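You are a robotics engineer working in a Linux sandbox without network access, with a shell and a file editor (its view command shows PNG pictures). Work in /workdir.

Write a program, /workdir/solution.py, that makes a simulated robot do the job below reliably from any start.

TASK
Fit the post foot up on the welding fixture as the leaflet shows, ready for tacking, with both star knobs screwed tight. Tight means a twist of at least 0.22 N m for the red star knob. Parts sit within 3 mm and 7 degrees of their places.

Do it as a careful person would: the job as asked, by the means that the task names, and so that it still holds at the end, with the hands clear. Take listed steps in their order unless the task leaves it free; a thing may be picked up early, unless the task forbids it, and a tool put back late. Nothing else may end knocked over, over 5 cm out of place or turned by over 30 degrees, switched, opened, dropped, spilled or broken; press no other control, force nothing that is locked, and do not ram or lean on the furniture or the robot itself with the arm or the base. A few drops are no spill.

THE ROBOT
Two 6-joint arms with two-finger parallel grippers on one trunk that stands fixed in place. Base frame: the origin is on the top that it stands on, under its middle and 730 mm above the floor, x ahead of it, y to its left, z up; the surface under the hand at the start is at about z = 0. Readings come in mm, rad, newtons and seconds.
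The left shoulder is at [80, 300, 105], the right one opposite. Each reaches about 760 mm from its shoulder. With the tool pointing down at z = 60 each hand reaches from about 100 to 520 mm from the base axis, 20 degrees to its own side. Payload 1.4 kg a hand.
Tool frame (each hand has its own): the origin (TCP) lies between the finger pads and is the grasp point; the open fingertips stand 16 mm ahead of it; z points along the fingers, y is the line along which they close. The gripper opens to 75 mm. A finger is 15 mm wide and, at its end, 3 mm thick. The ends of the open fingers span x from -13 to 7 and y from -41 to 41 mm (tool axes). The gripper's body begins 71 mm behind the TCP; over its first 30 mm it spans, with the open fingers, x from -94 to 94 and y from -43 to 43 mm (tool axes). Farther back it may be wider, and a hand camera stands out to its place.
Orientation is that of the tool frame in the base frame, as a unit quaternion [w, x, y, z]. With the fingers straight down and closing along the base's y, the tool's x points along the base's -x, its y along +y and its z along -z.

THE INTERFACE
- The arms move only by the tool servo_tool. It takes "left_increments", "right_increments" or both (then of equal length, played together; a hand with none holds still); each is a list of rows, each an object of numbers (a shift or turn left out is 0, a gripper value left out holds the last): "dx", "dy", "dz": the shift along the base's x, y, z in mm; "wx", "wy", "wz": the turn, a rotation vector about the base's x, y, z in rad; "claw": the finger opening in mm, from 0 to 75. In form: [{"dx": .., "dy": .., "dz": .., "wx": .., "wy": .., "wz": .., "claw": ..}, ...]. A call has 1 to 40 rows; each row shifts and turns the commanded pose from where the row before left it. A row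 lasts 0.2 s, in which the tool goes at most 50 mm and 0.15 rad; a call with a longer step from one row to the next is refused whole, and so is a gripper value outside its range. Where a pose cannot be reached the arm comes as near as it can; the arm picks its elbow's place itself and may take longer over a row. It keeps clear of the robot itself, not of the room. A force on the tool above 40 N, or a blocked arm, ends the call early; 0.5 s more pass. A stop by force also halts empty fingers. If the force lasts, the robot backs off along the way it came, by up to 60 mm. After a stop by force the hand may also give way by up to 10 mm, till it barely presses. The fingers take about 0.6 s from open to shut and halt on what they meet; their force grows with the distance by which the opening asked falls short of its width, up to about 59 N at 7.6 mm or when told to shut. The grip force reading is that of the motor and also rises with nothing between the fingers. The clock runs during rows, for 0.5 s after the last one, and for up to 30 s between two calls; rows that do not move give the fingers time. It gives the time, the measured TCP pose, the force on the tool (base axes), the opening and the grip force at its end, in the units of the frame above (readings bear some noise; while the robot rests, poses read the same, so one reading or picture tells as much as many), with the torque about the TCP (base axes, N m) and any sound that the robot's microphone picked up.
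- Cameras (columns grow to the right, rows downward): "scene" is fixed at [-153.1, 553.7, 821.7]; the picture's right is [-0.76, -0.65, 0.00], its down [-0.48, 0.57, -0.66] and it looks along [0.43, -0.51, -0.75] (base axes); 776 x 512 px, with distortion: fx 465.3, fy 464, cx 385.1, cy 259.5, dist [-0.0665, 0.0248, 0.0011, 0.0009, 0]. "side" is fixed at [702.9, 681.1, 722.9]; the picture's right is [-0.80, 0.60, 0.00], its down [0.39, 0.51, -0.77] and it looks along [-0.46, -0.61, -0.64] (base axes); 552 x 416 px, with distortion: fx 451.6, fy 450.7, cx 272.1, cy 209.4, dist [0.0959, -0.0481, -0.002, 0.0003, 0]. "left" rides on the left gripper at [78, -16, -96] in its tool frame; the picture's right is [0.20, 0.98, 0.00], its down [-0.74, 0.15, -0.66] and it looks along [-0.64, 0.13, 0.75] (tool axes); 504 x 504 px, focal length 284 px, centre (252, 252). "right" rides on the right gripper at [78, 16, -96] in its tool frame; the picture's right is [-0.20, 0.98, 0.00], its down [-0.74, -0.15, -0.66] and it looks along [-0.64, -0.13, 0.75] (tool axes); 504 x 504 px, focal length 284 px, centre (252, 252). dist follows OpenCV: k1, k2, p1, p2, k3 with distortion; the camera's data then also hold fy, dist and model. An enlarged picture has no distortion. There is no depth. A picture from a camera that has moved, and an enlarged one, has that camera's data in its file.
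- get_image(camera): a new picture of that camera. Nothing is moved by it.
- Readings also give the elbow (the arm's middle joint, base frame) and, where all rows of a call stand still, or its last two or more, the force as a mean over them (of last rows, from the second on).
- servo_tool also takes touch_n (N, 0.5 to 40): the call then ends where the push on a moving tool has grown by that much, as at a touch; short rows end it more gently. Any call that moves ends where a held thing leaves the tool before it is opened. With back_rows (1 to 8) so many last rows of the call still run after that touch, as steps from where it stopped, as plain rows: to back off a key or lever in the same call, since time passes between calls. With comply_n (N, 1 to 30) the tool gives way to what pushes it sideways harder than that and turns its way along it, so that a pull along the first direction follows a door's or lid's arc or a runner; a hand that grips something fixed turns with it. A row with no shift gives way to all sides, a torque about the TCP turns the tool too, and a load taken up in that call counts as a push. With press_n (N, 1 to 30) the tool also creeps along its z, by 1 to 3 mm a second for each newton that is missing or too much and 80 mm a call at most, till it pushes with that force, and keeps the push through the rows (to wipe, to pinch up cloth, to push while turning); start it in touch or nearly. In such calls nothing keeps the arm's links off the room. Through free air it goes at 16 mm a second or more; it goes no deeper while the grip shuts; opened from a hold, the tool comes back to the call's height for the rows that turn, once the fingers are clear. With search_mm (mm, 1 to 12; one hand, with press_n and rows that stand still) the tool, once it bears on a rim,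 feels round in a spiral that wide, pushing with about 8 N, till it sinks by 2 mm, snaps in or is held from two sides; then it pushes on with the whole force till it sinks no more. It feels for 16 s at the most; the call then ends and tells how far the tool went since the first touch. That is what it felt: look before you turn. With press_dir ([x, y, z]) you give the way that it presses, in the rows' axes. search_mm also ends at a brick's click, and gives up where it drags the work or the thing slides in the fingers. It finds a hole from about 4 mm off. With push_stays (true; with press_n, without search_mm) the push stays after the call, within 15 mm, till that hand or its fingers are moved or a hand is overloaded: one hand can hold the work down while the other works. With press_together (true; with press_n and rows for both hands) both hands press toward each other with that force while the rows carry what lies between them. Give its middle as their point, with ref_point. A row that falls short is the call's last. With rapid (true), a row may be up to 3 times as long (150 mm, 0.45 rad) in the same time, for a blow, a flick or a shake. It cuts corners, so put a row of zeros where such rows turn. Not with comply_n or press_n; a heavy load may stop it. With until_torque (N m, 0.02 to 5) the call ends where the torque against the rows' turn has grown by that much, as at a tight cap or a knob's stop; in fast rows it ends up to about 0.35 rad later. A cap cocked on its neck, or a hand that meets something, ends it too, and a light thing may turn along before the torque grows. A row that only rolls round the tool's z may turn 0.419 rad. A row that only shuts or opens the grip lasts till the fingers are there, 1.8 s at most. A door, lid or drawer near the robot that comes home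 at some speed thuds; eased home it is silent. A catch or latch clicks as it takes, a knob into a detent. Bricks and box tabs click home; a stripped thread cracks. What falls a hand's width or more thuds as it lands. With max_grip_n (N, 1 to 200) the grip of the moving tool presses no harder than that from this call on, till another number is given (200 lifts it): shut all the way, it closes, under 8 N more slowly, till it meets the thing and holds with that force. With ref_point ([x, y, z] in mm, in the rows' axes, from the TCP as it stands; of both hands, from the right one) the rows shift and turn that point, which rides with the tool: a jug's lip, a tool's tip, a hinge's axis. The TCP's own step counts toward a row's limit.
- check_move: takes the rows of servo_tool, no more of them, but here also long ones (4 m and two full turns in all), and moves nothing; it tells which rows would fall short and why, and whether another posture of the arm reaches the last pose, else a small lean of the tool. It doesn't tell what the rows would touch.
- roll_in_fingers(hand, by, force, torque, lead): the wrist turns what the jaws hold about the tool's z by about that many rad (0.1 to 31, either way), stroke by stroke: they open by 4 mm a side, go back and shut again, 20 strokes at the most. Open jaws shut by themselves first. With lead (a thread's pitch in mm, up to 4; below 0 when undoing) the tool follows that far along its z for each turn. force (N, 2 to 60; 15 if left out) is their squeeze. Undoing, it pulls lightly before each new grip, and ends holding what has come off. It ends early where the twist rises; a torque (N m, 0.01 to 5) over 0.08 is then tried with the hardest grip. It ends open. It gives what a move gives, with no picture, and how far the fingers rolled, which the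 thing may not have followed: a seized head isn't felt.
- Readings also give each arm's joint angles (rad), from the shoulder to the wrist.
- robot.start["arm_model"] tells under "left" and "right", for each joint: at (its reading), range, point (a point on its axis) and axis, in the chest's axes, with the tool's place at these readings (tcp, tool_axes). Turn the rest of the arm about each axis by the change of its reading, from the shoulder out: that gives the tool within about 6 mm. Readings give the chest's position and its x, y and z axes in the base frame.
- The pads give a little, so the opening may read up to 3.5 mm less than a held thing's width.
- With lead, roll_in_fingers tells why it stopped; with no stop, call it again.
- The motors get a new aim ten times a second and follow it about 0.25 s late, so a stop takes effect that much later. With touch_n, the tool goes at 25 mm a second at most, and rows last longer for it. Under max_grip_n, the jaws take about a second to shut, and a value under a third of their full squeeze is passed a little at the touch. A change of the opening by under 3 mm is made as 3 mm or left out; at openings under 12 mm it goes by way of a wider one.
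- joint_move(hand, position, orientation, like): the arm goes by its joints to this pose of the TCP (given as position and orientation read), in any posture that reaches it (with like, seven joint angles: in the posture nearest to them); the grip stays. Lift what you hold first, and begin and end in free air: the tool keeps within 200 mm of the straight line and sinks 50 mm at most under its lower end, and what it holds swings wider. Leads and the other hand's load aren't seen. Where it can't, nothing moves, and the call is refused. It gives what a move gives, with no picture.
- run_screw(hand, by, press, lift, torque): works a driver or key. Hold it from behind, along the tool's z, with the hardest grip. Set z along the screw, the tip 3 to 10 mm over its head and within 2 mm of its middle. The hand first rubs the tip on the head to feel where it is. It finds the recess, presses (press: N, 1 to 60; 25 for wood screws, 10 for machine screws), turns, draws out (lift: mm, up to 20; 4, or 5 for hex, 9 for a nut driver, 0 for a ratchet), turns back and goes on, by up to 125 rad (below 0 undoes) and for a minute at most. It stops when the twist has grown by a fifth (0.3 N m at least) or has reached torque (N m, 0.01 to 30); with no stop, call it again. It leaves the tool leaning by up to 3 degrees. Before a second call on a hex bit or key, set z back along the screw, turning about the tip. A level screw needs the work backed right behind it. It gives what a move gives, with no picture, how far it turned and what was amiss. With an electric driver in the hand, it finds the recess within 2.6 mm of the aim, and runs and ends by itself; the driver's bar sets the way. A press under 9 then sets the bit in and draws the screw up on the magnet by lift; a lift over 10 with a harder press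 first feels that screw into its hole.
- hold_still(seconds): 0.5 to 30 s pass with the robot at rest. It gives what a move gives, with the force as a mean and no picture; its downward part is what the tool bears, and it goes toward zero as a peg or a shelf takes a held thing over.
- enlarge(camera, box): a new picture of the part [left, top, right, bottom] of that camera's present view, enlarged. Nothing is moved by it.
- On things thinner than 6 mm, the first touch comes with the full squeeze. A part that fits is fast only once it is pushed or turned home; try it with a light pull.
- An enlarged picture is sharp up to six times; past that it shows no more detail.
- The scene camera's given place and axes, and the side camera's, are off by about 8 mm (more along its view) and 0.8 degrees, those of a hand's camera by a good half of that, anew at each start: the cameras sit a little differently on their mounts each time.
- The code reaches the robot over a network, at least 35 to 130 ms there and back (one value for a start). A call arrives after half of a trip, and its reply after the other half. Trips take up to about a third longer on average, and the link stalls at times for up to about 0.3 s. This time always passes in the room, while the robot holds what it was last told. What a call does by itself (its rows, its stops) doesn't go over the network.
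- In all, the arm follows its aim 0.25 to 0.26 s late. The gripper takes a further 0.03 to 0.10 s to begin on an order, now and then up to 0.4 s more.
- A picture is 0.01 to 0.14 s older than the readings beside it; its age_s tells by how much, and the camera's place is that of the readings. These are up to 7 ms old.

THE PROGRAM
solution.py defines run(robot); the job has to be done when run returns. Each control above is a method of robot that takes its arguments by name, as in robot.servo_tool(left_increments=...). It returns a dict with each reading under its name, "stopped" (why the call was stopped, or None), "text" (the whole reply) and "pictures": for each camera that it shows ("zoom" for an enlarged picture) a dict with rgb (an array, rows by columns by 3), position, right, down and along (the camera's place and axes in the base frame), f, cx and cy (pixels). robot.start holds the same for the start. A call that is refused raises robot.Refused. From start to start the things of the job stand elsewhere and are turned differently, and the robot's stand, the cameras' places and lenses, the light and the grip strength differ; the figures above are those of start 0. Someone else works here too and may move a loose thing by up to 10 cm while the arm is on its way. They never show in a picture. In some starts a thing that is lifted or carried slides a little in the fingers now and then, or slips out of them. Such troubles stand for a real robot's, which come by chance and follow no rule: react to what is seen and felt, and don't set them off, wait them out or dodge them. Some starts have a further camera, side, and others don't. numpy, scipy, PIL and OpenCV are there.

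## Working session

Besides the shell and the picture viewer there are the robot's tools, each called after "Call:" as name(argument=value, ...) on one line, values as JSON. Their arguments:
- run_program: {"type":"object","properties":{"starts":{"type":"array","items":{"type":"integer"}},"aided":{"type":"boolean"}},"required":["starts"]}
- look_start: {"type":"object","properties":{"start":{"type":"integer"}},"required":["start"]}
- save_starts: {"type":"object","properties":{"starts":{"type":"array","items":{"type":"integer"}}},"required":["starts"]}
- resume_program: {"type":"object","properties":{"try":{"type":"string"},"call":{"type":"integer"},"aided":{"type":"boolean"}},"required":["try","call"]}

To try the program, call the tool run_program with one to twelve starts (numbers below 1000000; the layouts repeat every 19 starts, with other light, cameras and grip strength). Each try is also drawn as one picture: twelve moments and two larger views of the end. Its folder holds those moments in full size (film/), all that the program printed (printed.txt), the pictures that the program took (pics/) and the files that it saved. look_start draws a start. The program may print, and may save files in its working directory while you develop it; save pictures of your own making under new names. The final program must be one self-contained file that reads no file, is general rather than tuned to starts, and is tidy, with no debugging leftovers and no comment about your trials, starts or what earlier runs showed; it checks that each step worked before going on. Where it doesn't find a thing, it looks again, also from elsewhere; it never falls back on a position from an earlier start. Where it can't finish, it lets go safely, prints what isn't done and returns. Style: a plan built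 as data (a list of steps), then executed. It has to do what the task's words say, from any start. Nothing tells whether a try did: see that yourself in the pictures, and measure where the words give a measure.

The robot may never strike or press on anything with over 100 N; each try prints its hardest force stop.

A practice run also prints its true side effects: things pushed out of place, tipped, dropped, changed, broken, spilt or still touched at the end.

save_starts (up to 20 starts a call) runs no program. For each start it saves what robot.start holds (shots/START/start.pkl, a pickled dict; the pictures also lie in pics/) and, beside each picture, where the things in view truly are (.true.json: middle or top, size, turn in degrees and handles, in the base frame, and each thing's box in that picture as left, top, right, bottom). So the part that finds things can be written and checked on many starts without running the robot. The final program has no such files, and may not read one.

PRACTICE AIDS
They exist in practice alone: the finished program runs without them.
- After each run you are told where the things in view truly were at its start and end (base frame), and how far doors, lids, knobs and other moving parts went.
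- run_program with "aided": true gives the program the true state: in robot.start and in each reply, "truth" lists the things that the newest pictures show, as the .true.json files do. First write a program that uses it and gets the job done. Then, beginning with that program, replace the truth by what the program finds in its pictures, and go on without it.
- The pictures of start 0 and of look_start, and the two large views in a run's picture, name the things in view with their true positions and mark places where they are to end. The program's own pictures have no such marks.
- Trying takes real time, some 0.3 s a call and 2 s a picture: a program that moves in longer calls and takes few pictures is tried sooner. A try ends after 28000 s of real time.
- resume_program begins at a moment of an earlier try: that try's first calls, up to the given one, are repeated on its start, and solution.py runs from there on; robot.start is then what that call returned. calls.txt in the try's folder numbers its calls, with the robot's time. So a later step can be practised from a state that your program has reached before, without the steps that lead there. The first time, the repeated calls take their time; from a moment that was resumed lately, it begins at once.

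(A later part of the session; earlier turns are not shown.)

```bash
cd /workdir; wc -l src/*; cat mk.sh; cat build.py; cat dev.py; cat opt.py
```

```text
   119 src/a_math.py
    59 src/b_kin.py
   148 src/c_shape.py
   197 src/d_parts.py
   244 src/e_vision.py
   105 src/f_world.py
   342 src/g_arm.py
   255 src/h_survey.py
   275 src/i_find.py
   191 src/j_plan.py
    27 src/k_steps.py
   414 src/l_work.py
    21 src/m_main.py
  2397 total
#!/bin/bash
# mk.sh UPTO [try stepindex]
if [ -n "$2" ]; then echo "RESUME=('$2',$3); UPTO=$1" > opt.py; else echo "RESUME=None; UPTO=$1" > opt.py; fi
python3 build.py z devlog.py dev.py opt.py && python3 -c "
import solution,pickle
if solution.RESUME and not solution.RESUME[0].startswith('014'): print('call',pickle.load(open('runs/$2/ckpt.pkl','rb'))[${3:-0}][0])"; rm -f notes.txt
import glob,sys
def build(extra=(),out='solution.py',upto='z'):
    fs=[f for f in sorted(glob.glob('src/*.py')) if f[4]<=upto]
    open(out,'w').write(''.join(open(f).read() for f in fs+list(extra)))
if __name__=='__main__':
    build(sys.argv[2:],upto=sys.argv[1]); build(['stub.py'],out='core.py')

import time,os,traceback
SKIP=()
KINDS={k.name:k for k in (BAR,POST,PIN,SOLE,STRAP,KNOB,GUSSET,CHEEK,WEB,CROWN,PIPE)}
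def restore014(world,arms,s):
    run=f'/workdir/runs/014_start{s}'; D=pickle.load(open(run+'/survey.pkl','rb'))
    for a,e in zip(arms,D['errors']): a.set_errors(e)
    world.set_fixture(D['F'])
    for n,T in pickle.load(open(run+'/found.pkl','rb')):
        t=world.add(LEAFLET,T,name=n) if n=='leaflet' else world.add(KINDS[n].shape,T,KINDS[n])
        if t.kind in (CHEEK,WEB,GUSSET): t.depth=12.
    world.unseen=60
def snapshot(world,arms):
    return dict(F=world.fixture,unseen=world.unseen,arms=[(a.errors,a.command,None) for a in arms],
      things=[(t.name,t.T,t.depth,t.step and PLAN.index(t.step)) for t in world.things if t.kind or t.name=='leaflet'])
def restore(world,arms,S):
    world.set_fixture(S['F']); world.unseen=S['unseen']
    for a,(e,c,r) in zip(arms,S['arms']): a.set_errors(e); a.command=c
    for n,T,d,s in S['things']:
        t=world.add(LEAFLET,T,name=n) if n=='leaflet' else world.add(KINDS[n].shape,T,KINDS[n])
        t.depth=d; t.step=None if s is None else PLAN[s]
def save_views(V,name):
    pickle.dump([dict(png=cv2.imencode('.png',v.rgb)[1],f=v.f,c=v.centre,T=v.T,hand=v.arm.hand,q=v.q,oq=v.other_q,op=v.opening,oop=v.other_opening) for v in V],open(name,'wb'))
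class Keeper(list):
    def clear(s):
        if s: save_views(s,'views.pkl'); note('\nviews',len(s))
        del s[:]
def run(robot):
    robot=Logger(robot); world=World(); arms=[Arm(robot,h,world) for h in SIDE]; arms[0].other,arms[1].other=arms[1],arms[0]
    survey=Survey(arms,world); fitter=Fitter(arms,world,survey); CK={}; base=0; first=0
    try:
        if RESUME and RESUME[0].startswith('014'): restore014(world,arms,int(RESUME[0].split('start')[1])); base=RESUME[1]
        elif RESUME:
            base,S=pickle.load(open(f'/workdir/runs/{RESUME[0]}/ckpt.pkl','rb'))[RESUME[1]]; first=RESUME[1]; restore(world,arms,S)
        else:
            survey.views=Keeper()
            try: survey.explore()
            finally: survey.views.clear()
            note('\nsurvey',len(survey.views),round(time.process_time()))
        for i,step in list(enumerate(PLAN))[first:UPTO]:
            if i in SKIP: continue
            CK[i]=(base+len(robot.log)-1,snapshot(world,arms)); pickle.dump(CK,open('ckpt.pkl','wb'))
            note(f'\n@{i} call {CK[i][0]} t {robot.clock:.0f} cpu {time.process_time():.0f}')
            try: fitter.carry_out(step); robot.save()
            except Exception as t:
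                note('\nFAILED',i,t if isinstance(t,Trouble) else traceback.format_exc()[-700:]); print('FAILED',i,t); robot.save()
                try: fitter.free_hands()
                except Trouble as t: print('free',t); break
                if i in (4,5,6,13,14): break
        CK[UPTO]=(base+len(robot.log)-1,snapshot(world,arms)); pickle.dump(CK,open('ckpt.pkl','wb'))
        note(f'\n@{UPTO} call {CK[UPTO][0]} t {robot.clock:.0f}')
        for arm in arms: arm.withdraw()
    except Trouble as t: print('TROUBLE',t)
    except Exception: print(traceback.format_exc()[-900:])
    finally: robot.save()
RESUME=None; UPTO=19
```

```bash
cd /workdir; cat src/l_work.py src/m_main.py
```

```text
# ---------------------------------------------------------------- handling the parts

ENTERED, PATIENCE = .5, 7
PITCH, LOBE, WIDE, GRIP_HEIGHT = 1.25, 60, 52, 21.5


class Fitter:
    """Carries out the steps: takes parts up, brings them to their places and checks each move."""

    def __init__(self, arms, world, survey):
        self.arms, self.world, self.survey = arms, world, survey

    def fitted(self):
        return [thing for thing in self.world.things if thing.step]

    def goal(self, step):
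        """The step's place, moved as far as the parts that guide it are off theirs."""
        F = self.world.fixture
        goal = F @ step.place
        guides = [thing for thing in self.fitted() if thing.kind in step.guides]
        if not guides:
            return goal
        marks = apply(goal, box(-15, 15, -15, 15) @ np.eye(2, 3)) + EZ * step.depth
        moved = np.mean([apply(thing.T @ inv(nearest_like(thing.kind, F @ thing.step.place, thing.T)), marks) for thing in guides], 0)
        was, now = ((points - points.mean(0)) @ [1, 1j, 0] for points in (marks, moved))
        return nudge(goal, np.r_[(moved - marks).mean(0)[:2], 0, 0, 0, np.angle(now @ was.conj())])

    def on_stud(self, thing):
        """Whether the thing is a knob that stands on one of the studs, where the thread may hold it."""
        return thing.T[2, 2] > .98 and any(
            norm(off[:2]) < 5 and off[2] < step.depth + 4 for step in PLAN if step.twist and step.kind is thing.kind
            for off in [gap(self.world.fixture @ step.place, thing.T)])

    # -------- looking

    def bearings(self, view, without):
        """Put the camera where the fixture and what stands on it show it to be; the motion that undoes this."""
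        world, F = self.world, self.world.fixture
        fitted = [thing for thing in self.fitted() if thing is not without]
        group = LANDMARKS + [(thing.shape, inv(F) @ thing.T) for thing in fitted]
        A = lever(F[:3, 3] - view.eye)
        fit = locate(world.unveil([view], *world.cell[:2], *fitted), group, F, A @ spread(1.2, .3) @ A.T)
        drift = fit.T @ inv(F) if fit.share > .4 else SAME
        view.T = inv(drift) @ view.T
        note("bear", round(fit.share, 2), round(fit.length))
        return drift

    def feel(self, arm):
        """Check by the opening that the fingers still hold their load."""
        if not self.holds(arm):
            raise Trouble(f"the {arm.load.name} is not in the {arm.hand} hand")

    def see_load(self, arm, views, drift=SAME, widely=False):
        """Measure how the load lies in the fingers: near where it was felt, unless it has plainly slid."""
        thing, tool = arm.load, inv(drift) @ arm.tool()
        T, axes, spin = tool @ inv(arm.grasp), tool[:3, :3], 15 if thing.kind is KNOB else .8
        self.world.unveil(views, thing)
        fit = settle_on(views, thing.kind, T, spread([1.2, .5, 1.2], [.7, 1, spin], axes))
        wide = settle_on(views, thing.kind, T, spread([4, .7, 4], [1.5, 9, spin + 1], axes), 5)
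        note("narrow/wide", round(fit.share, 2), round(wide.share, 2))
        if wide.share > fit.share + (.02 if widely else .3 if thing.kind is BAR else .12):
            fit = wide
        note("load", round(fit.share, 2), round(fit.length), fmt(gap(inv(arm.grasp), inv(tool) @ fit.T)))
        keep(views, [(thing.shape, fit.T)])
        if fit.share < .3:
            raise Trouble(f"the {thing.name} does not show in the {arm.hand} hand")
        arm.grasp = inv(fit.T) @ tool
        thing.T = arm.tool() @ inv(arm.grasp)

    def both_views(self, arm, thing):
        """Pictures of a part over the fixture from this hand and from the idle one, and this hand's drift."""
        point, span = thing.middle - 3 * EZ, 2 * thing.shape.radius + 80
        arm.other.watch(apply(thing.T, thing.kind.skin[::len(thing.kind.skin) // 40 + 1]))
        views = [arm.look(point, span), arm.other.look(point, span + 30)]
        drift, _ = [self.bearings(view, thing) for view in views]
        return views, drift

    # -------- moves

    def take(self, arm, thing, T, grasp, width):
        """Shut the fingers on a part at the pose T; they square it up and bring it to their middle."""
        off = gap(inv(grasp), inv(arm.tool()) @ T) @ lever(-inv(grasp)[:3, 3]).T
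        arm.set_claw(0)
        note("grip", round(arm.opening - width, 1), fmt(off))
        if not -5.5 < arm.opening - width < 3 or arm.opening < 1.2:
            arm.set_claw(max(arm.opening, width) + 2 * GAP)
            raise Trouble(f"the {arm.hand} hand missed the {thing.name}")
        arm.load, arm.meant, arm.width, thing.holder = thing, grasp, width, arm
        arm.grasp = grasp @ inv(nudge(SAME, off * [1, 0, 1, 0, 1, 0]))

    def let_go(self, arm):
        thing, arm.load = arm.load, None
        if thing.holder is arm:
            thing.holder = None
        arm.set_claw(max(arm.width + 2 * GAP, 14))

    def pick(self, thing, move, step):
        arm, world, kind = move.arm, self.world, thing.kind
        relative, top = inv(thing.T) @ move.tool, apply(thing.T, thing.shape.corners)[:, 2].max()
        hover = max(top + 14 - apply(move.tool, (0, 0, 14))[2], 24)
        q, relief, others = arm.solve(move.tool[None]), world.relief(thing), arm.other.rods(arm.other.refuges(world.relief())[-1])
        opening = widest(move.width, lambda opening: arm.room(q, opening, relief, others, spare=0)[0] > 1)
        arm.travel(arm.raised(q[0], hover), claw=opening, landing=True)
        view = arm.look(thing.middle, 2 * thing.shape.radius + 60)
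        world.unveil([view], thing)
        fit = settle_on([view], kind, thing.T, spread([2.5, 2.5, .6 if thing.depth else 1], [1.5, 1.5, 4]))
        fit = fit_free([view], kind, fit, relief)
        note("seen", round(fit.share, 2), round(fit.length), fmt(gap(thing.T, fit.T)))
        keep([view], [(thing.shape, fit.T)])
        if fit.share < .35:
            raise Trouble(f"the {thing.name} is not where it was")
        thing.T = fit.T
        tool = thing.T @ relative
        way = unit(EZ - tool[:3, 1] * tool[2, 1])
        near = arm.solve(pose(way * 15) @ tool)
        if norm(gap(tool, move.tool)[:2]) > 3:
            arm.glide(arm.raised(near, hover - 15), landing=True)
        if norm(gap(arm.tool(), tool)[:2]) > 4:
            arm.creep(near)
        arm.follow(arm.line(arm.aim, near, 8.) + arm.line(near, arm.solve(tool), 6.), landing=True)
        if norm(arm.miss[:3]) > 2.2:
            arm.glide(arm.solve(tool), landing=True, free=False)
        self.take(arm, thing, thing.T, move.grasp, move.width)
        if not self.on_stud(thing):
            arm.glide(arm.raised(arm.solve(tool), max(LIFT, thing.depth + 6)), 6., landing=kind.mass > .3)
        thing.depth = 0.
        self.feel(arm)

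    def probe(self, arm, goal, depth, drift, twist):
        """Dip the load again and again where its hole most likely is; the drift with which it went in, if it did."""
        thing, touches = arm.load, []
        heights = apply(goal, thing.shape.corners)[:, 2]
        foot = thing.shape.corners[heights < heights.min() + .2].mean(0)
        spots = np.dstack(np.meshgrid(*[np.arange(-3, 3.1, .25)] * 2))
        belief = np.exp(-dot(spots, spots) / 1.) + .06 * np.exp(-dot(spots, spots) / 5.)

        def posture(height):
            return arm.raised(arm.solve(drift @ shift(*spot, depth + min(height, 0)) @ goal @ arm.grasp), max(height, 0))

        def landed():
            return apply(inv(drift) @ thing.T, foot) - apply(goal, foot) - EZ * depth

        for _ in range(5 if twist else 10):
            spot = spots.reshape(-1, 2)[np.argmax(cv2.GaussianBlur(belief, (0, 0), 2.4))]
            level = np.median(touches) if touches else 0
            arm.dip(posture(max(level, 0) + 4), posture(-min(depth + 1, 10)))
            touch = landed()
            if -ENTERED * min(depth, 10) < touch[2] < min(level, 0) - 1 and not twist:
                arm.glide(posture(-min(depth, 10)), landing=True, free=False)
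            note("dip", spot, touch.round(1), landed()[2].round(1))
            if self.catches(arm, twist) if twist else landed()[2] < -ENTERED * min(depth, 10):
                return pose(landed() * [1, 1, 0]) @ drift
            self.feel(arm)
            arm.allow_for(np.r_[(.75 if norm(touch[:2] - spot) > 2 else .45) * (touch[:2] - spot), 0, 0, 0, 0])
            belief *= 1 - .85 * np.exp(-(np.linalg.norm(spots - touch[:2], axis=2) / .8) ** 3)
            touches.append(touch[2])

    def press_home(self, arm, goal, depth, drift):
        """Shake the load down to its goal; whether it got there."""
        for beyond in (3, 9) if depth else (1,):
            arm.glide(arm.solve(drift @ shift(z=-beyond) @ goal @ arm.grasp), 5., landing=True, free=False)
            note("down", round((inv(drift) @ arm.load.T)[2, 3] - goal[2, 3], 1), arm.force)
            if (inv(drift) @ arm.load.T)[2, 3] - goal[2, 3] < np.clip(.4 * depth, 3.5, 7.5):
                return True
        return not depth

    def lower(self, arm, goal, depth, twist):
        """Aim the load at the goal by both hands' cameras and feel it into its hole; the hand's drift."""
        thing, drift, felt = arm.load, SAME, arm.grasp

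        def posture(height):
            return arm.raised(arm.solve(drift @ shift(z=depth + 4) @ goal @ arm.grasp), height - 4)

        arm.travel(posture(17))
        for attempt in range(4):
            if attempt:
                arm.glide(posture(13), 6.)
            arm.allow_for(arm.dip(posture(17 - 4 * bool(attempt)), posture(10 - 3 * bool(attempt))))
            self.feel(arm)
            views, drift = self.both_views(arm, thing)
            arm.grasp = felt
            self.see_load(arm, views, drift, widely=attempt % 2)
            if twist:
                self.clear_for_rolling(arm)
            entered = self.probe(arm, goal, depth, drift, twist) if depth else drift
            if entered is not None and (twist or self.press_home(arm, goal, depth, entered)):
                return entered
        arm.glide(posture(17))
        raise Trouble(f"the {thing.name} would not go in")

    def leave(self, arm, goal, depth):
        """Let the load go at its goal, lift the hand and see that it sits there."""
        thing = arm.load
        self.let_go(arm)
        thing.depth = depth
        arm.glide(arm.raised(arm.aim, 35), 7.)
        if not self.sits(arm, thing, goal):
            raise Trouble(f"the {thing.name} does not sit in its place")

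    def put(self, thing, move, goal, depth):
        goal = nearest_like(thing.kind, goal, move.tool @ inv(move.arm.meant))
        self.lower(move.arm, goal, depth, 0.)
        self.leave(move.arm, goal, depth)

    def fasten(self, thing, move, goal, depth, twist):
        """Start the knob on its stud, with room to roll the hand forward, and screw it tight."""
        arm, drift = move.arm, SAME
        goal = nearest_like(thing.kind, goal, move.tool @ inv(arm.meant))
        self.clear_for_rolling(arm)
        if not (self.on_stud(thing) and self.catches(arm, twist)):
            first, last = arm.sweep(shift(z=depth) @ goal @ arm.grasp, WIDE)
            drift = self.lower(arm, goal @ turn(EZ, np.clip(LOBE + 15 - last, 0, -first)), depth, twist)
        seat = (drift @ goal)[2, 3]
        self.screw(arm, seat, np.clip(thing.T[2, 3] - seat + 2, 0, depth), twist)
        self.leave(arm, pose(goal[:3, 3], plumb(arm.tool() @ DOWN)[:3, :3]), depth)

    def sits(self, arm, thing, goal):
        """Whether both hands' cameras show the part at the goal; if so, note just where it is."""
        thing.T = goal
        views, _ = self.both_views(arm, thing)
        fit = settle_on(self.world.unveil(views, thing), thing.kind, goal, spread([1, 1, 2], [2, 2, 15 if thing.kind is KNOB else 1.5]))
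        off = gap(goal, fit.T)
        note("sits", round(fit.share, 2), round(fit.length), fmt(off))
        keep(views, [(thing.shape, fit.T)])
        if fit.share < .4 or norm(off[:2]) > 2.5 or not -3.5 < off[2] < 2.5 or norm(off[3:5]) > 5 * DEG:
            return False
        thing.T = settle_on(views, thing.kind, nudge(goal, off * [1, 1, 0, 0, 0, 1]), spread([.5, .5, .03], [.05, .05, 1])).T
        return True

    def clear_for_rolling(self, arm):
        q = arm.solve(plumb(arm.tool()) @ yaws(24))
        arm.other.make_way(q[slack(q) > -.1])

    def catches(self, arm, twist):
        """Give the knob a short turn on its stud, and tell by a light pull whether the thread has taken it."""
        centre = plumb(arm.tool())
        end = min(arm.sweep(centre, arm.width)[1], LOBE)
        stopped = arm.roll(shift(z=-4) @ centre, 0, end, until_torque=twist)
        self.feel(arm)
        arm.trace([shift(z=height) @ (plumb(arm.tool()) if stopped else centre @ turn(EZ, end)) for height in (0, 3, 6, 9)])
        note("pull", round(arm.tool()[2, 3] - centre[2, 3], 1))
        self.feel(arm)
        return arm.tool()[2, 3] < centre[2, 3] + 3.5

    def screw(self, arm, seat, travel, twist):
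        """Run the knob down to the height seat by strokes, then turn it on in small steps until it holds the twist."""
        centre = plumb(arm.tool())
        arm.trace([centre @ shift(z=depth) for depth in (-2, -1, 0)])
        angle, turned, small_steps, tight = 0., 0., 0, 0
        centre[2, 3] = seat + travel + GRIP_HEIGHT
        first, last = arm.sweep(centre, WIDE)
        note("sweep", first, last)

        def rolled(near):
            return near + rotvec((inv(centre @ turn(EZ, near)) @ arm.tool())[:3, :3])[2] / DEG

        while tight < 2:
            if turned * PITCH / 360 > travel + 4 or last - first < LOBE + 10:
                raise Trouble("the knob does not get tight")
            here = centre @ shift(z=min(turned * PITCH / 360, travel))
            if last - angle < (5 if small_steps else 15) or not turned:
                now = rolled(angle)
                angle = now - LOBE * max((now - first) // LOBE, 0)
                arm.set_claw(WIDE)
                arm.roll(here, now, angle, 14, rapid=True)
                arm.set_claw(0)
            if arm.opening < arm.width - 8:
                raise Trouble("the knob has slipped out of the fingers")
            end, stopped = angle + 5 if small_steps else last, None
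            if small_steps:
                arm.roll(here, angle, end)
            else:
                far = turned * PITCH / 360 < travel - 2.5
                stopped = arm.roll(here, angle, end, 14 if far else 7, PITCH, rapid=far, until_torque=twist)
                end = rolled((angle + end) / 2) if stopped else end
            tight = tight + 1 + (arm.twist > 1.25 * twist) if small_steps and arm.twist > twist else 0
            small_steps = 10 if stopped or arm.twist > twist / 2 else max(small_steps - 1, 0)
            turned, angle = turned + max(end - angle, 1), end
            note(f"{turned:.0f}:{arm.twist}/{arm.opening:.0f}", *([(arm.tool()[:3, 3] - here[:3, 3]).round()] if not small_steps else []))

    def seat(self, thing, move, step):
        if step.twist:
            self.fasten(thing, move, self.goal(step), step.depth, step.twist)
        else:
            self.put(thing, move, self.goal(step), step.depth)
        thing.step = step

    def park(self, thing, move, step):
        self.put(thing, move, move.tool @ inv(move.arm.meant), move.more)

    def reach_in(self, taker, thing, grasp):
        """Bring the open fingers round a part that the other hand holds, by looking at it; where it was seen."""
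        seen = thing.T
        for distance in (46, 30, 30, 30):
            taker.creep(taker.solve(seen @ grasp @ shift(z=-distance)))
            view = taker.look(thing.middle, 2 * thing.shape.radius + 50)
            fit = settle_on(self.world.unveil([view], thing), thing.kind, seen, spread(1.5, 1.))
            note("other", round(fit.share, 2), fmt(gap(thing.T, fit.T)))
            keep([view], [(thing.shape, fit.T)])
            seen = fit.T if fit.share > .45 else seen
            if distance < 40:
                taker.creep(taker.solve(seen @ grasp))
                note("at", fmt(gap(seen @ grasp, taker.tool())))
                if norm(gap(seen @ grasp, taker.tool())[:3]) < 3.5:
                    return seen
        raise Blocked(taker, taker.aim, f"cannot get its fingers round the {thing.name}")

    def hand_over(self, thing, move, step):
        giver, taker, (grasp, width) = move.arm, move.arm.other, move.more
        place, back = move.tool @ inv(giver.meant), shift(z=-BACK_OFF)
        opening = widest(width, lambda opening: hands_apart(giver, giver.meant, giver.width, taker, grasp, opening - 2 * GAP) > 3)
        taker.withdraw()
        giver.travel(giver.solve(move.tool @ back))
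        taker.travel(taker.solve(place @ grasp @ back), claw=opening)
        giver.settle(giver.solve(move.tool))
        self.feel(giver)
        self.see_load(giver, [giver.look(thing.middle, 2 * thing.shape.radius + 50)])
        try:
            self.take(taker, thing, self.reach_in(taker, thing, grasp), grasp, width)
            self.let_go(giver)
        finally:
            empty = giver if thing.holder is taker else taker
            if empty is taker:
                taker.set_claw(opening)
            empty.glide(empty.solve(empty.tool(empty.aim) @ back), 7.)
        taker.glide(taker.solve(place @ grasp @ back))
        giver.withdraw()
        self.feel(taker)

    def set_down(self, thing):
        """Lay the load on a free spot of the table: as it would rest there, or else just under the upright hand."""
        arm, kind, relief, spots = thing.holder, thing.kind, self.world.relief(), self.survey.table(35.)
        resting = sorted((rest @ like @ arm.grasp for rest in kind.rests for like in kind.symmetries), key=lambda tool: tool[2, 2])
        held = np.r_[apply(inv(arm.grasp), kind.shape.corners), fingers_shape(round(arm.opening)).corners]
        places = np.array([shift(x, y) @ yaw for x, y, _ in spots[relief.height(spots, 2) < 12] for yaw in yaws(8)])
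        for upright in [pose(R=tool[:3, :3]) for tool in resting[:3] if tool[2, 2] < -.5] + [DOWN]:
            tools = places @ shift(z=3 - apply(upright, held)[:, 2].min()) @ upright
            q = arm.solve(tools)
            cost = arm.strain(q, arm.solve(shift(z=LIFT) @ tools)) + np.linalg.norm(tools[:, :2, 3] - (250, 0), axis=1) / 100
            for i in np.argsort(cost)[:100]:
                if np.isfinite(cost[i]) and arm.room(q[i:i + 1], arm.width + 2 * GAP, relief)[0]:
                    arm.travel(q[i], landing=True)
                    return self.let_go(arm)
        raise Trouble(f"there is no room to put the {thing.name} down")

    def holds(self, arm):
        return -5.5 < arm.opening - arm.width < 3 + 3 * (arm.load.kind is KNOB) and arm.opening > 1.2

    def free_hands(self):
        """Put down what the hands still hold, open them and lift them clear."""
        for arm in self.arms:
            if arm.load and self.holds(arm) and not self.on_stud(arm.load):
                self.set_down(arm.load)
            elif arm.load:
                self.let_go(arm)
            if arm.tool()[2, 3] < 130:
                with contextlib.suppress(Blocked):
                    arm.glide(arm.raised(arm.aim, 50), 7.)

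    def recover(self, thing, step, arm):
        """After a trouble: free the hands and find out where the part now is."""
        self.free_hands()
        goal = nearest_like(thing.kind, self.goal(step), thing.T)
        if norm((thing.T - goal)[:2, 3]) < 8 and not step.twist and self.sits(arm, thing, goal):
            thing.step = step
            return thing
        self.world.things.remove(thing)
        return self.survey.search(thing.kind, thing.middle)

    def choose(self, step):
        """Of the free parts of the step's kind, the one farthest to its side."""
        side = step.place[1, 3] + step.place[0, 3]
        free = [thing for thing in self.world.things if thing.kind is step.kind and not thing.step]
        return max(free, key=lambda thing: (thing.middle[1] + .1 * thing.middle[0]) * side) if free else self.survey.search(step.kind)

    def carry_out(self, step):
        """Bring a part of the step's kind to its place, trying anew after each trouble."""
        thing, failures, lost = None, 0, False
        for arm in self.arms:
            arm.barred.clear()
        while not (thing and thing.step):
            try:
                if thing not in self.world.things:
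                    thing, lost = self.choose(step), False
                if lost:
                    thing, lost = self.recover(thing, step, arm), False
                    continue
                move = next_move(self.arms, self.world, thing, self.goal(step), step.depth, bool(step.twist), failures)
                if not np.isfinite(move.cost):
                    raise Trouble(f"there is no way to move the {thing.name}")
                note("\n" + move.action, thing.name, move.arm.hand, round(move.cost, 1))
                arm = move.arm
                getattr(self, move.action)(thing, move, step)
            except Trouble as trouble:
                note("\nTROUBLE", trouble)
                failures += 1
                if isinstance(trouble, Blocked):
                    trouble.arm.barred.append(trouble.q)
                if failures > PATIENCE:
                    raise
                lost = thing is not None and (failures % 2 == 0 or not (thing.holder and self.holds(thing.holder)))


def widest(width, fits):
    """The opening with which to go round something of this width: a generous one if it fits."""
    return next((opening for opening in (min(width + 24, 75), min(width + 16, 75)) if fits(opening)), width + 2 * GAP)


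def nearest_like(kind, T, near):
    """Of the poses in which the part looks just as at T, the one turned most like the pose near."""
    turns = T @ (yaws(360) if kind.round else kind.symmetries)
    return turns[np.argmax((turns[:, :3, :3] * near[:3, :3]).sum((1, 2)))]


def run(robot):
    world = World()
    arms = [Arm(robot, hand, world) for hand in SIDE]
    arms[0].other, arms[1].other = arms[1], arms[0]
    survey = Survey(arms, world)
    fitter = Fitter(arms, world, survey)
    to_do = list(PLAN)
    try:
        survey.explore()
        while to_do:
            fitter.carry_out(to_do[0])
            to_do.pop(0)
    except Trouble as trouble:
        print(f"Stopped, for {trouble}. Not fitted:", "; ".join(step.name for step in to_do))
    for withdraw in [fitter.free_hands] + [arm.withdraw for arm in arms]:
        try:
            withdraw()
        except Trouble as trouble:
            print(f"The hands could not be drawn back, for {trouble}.")
```

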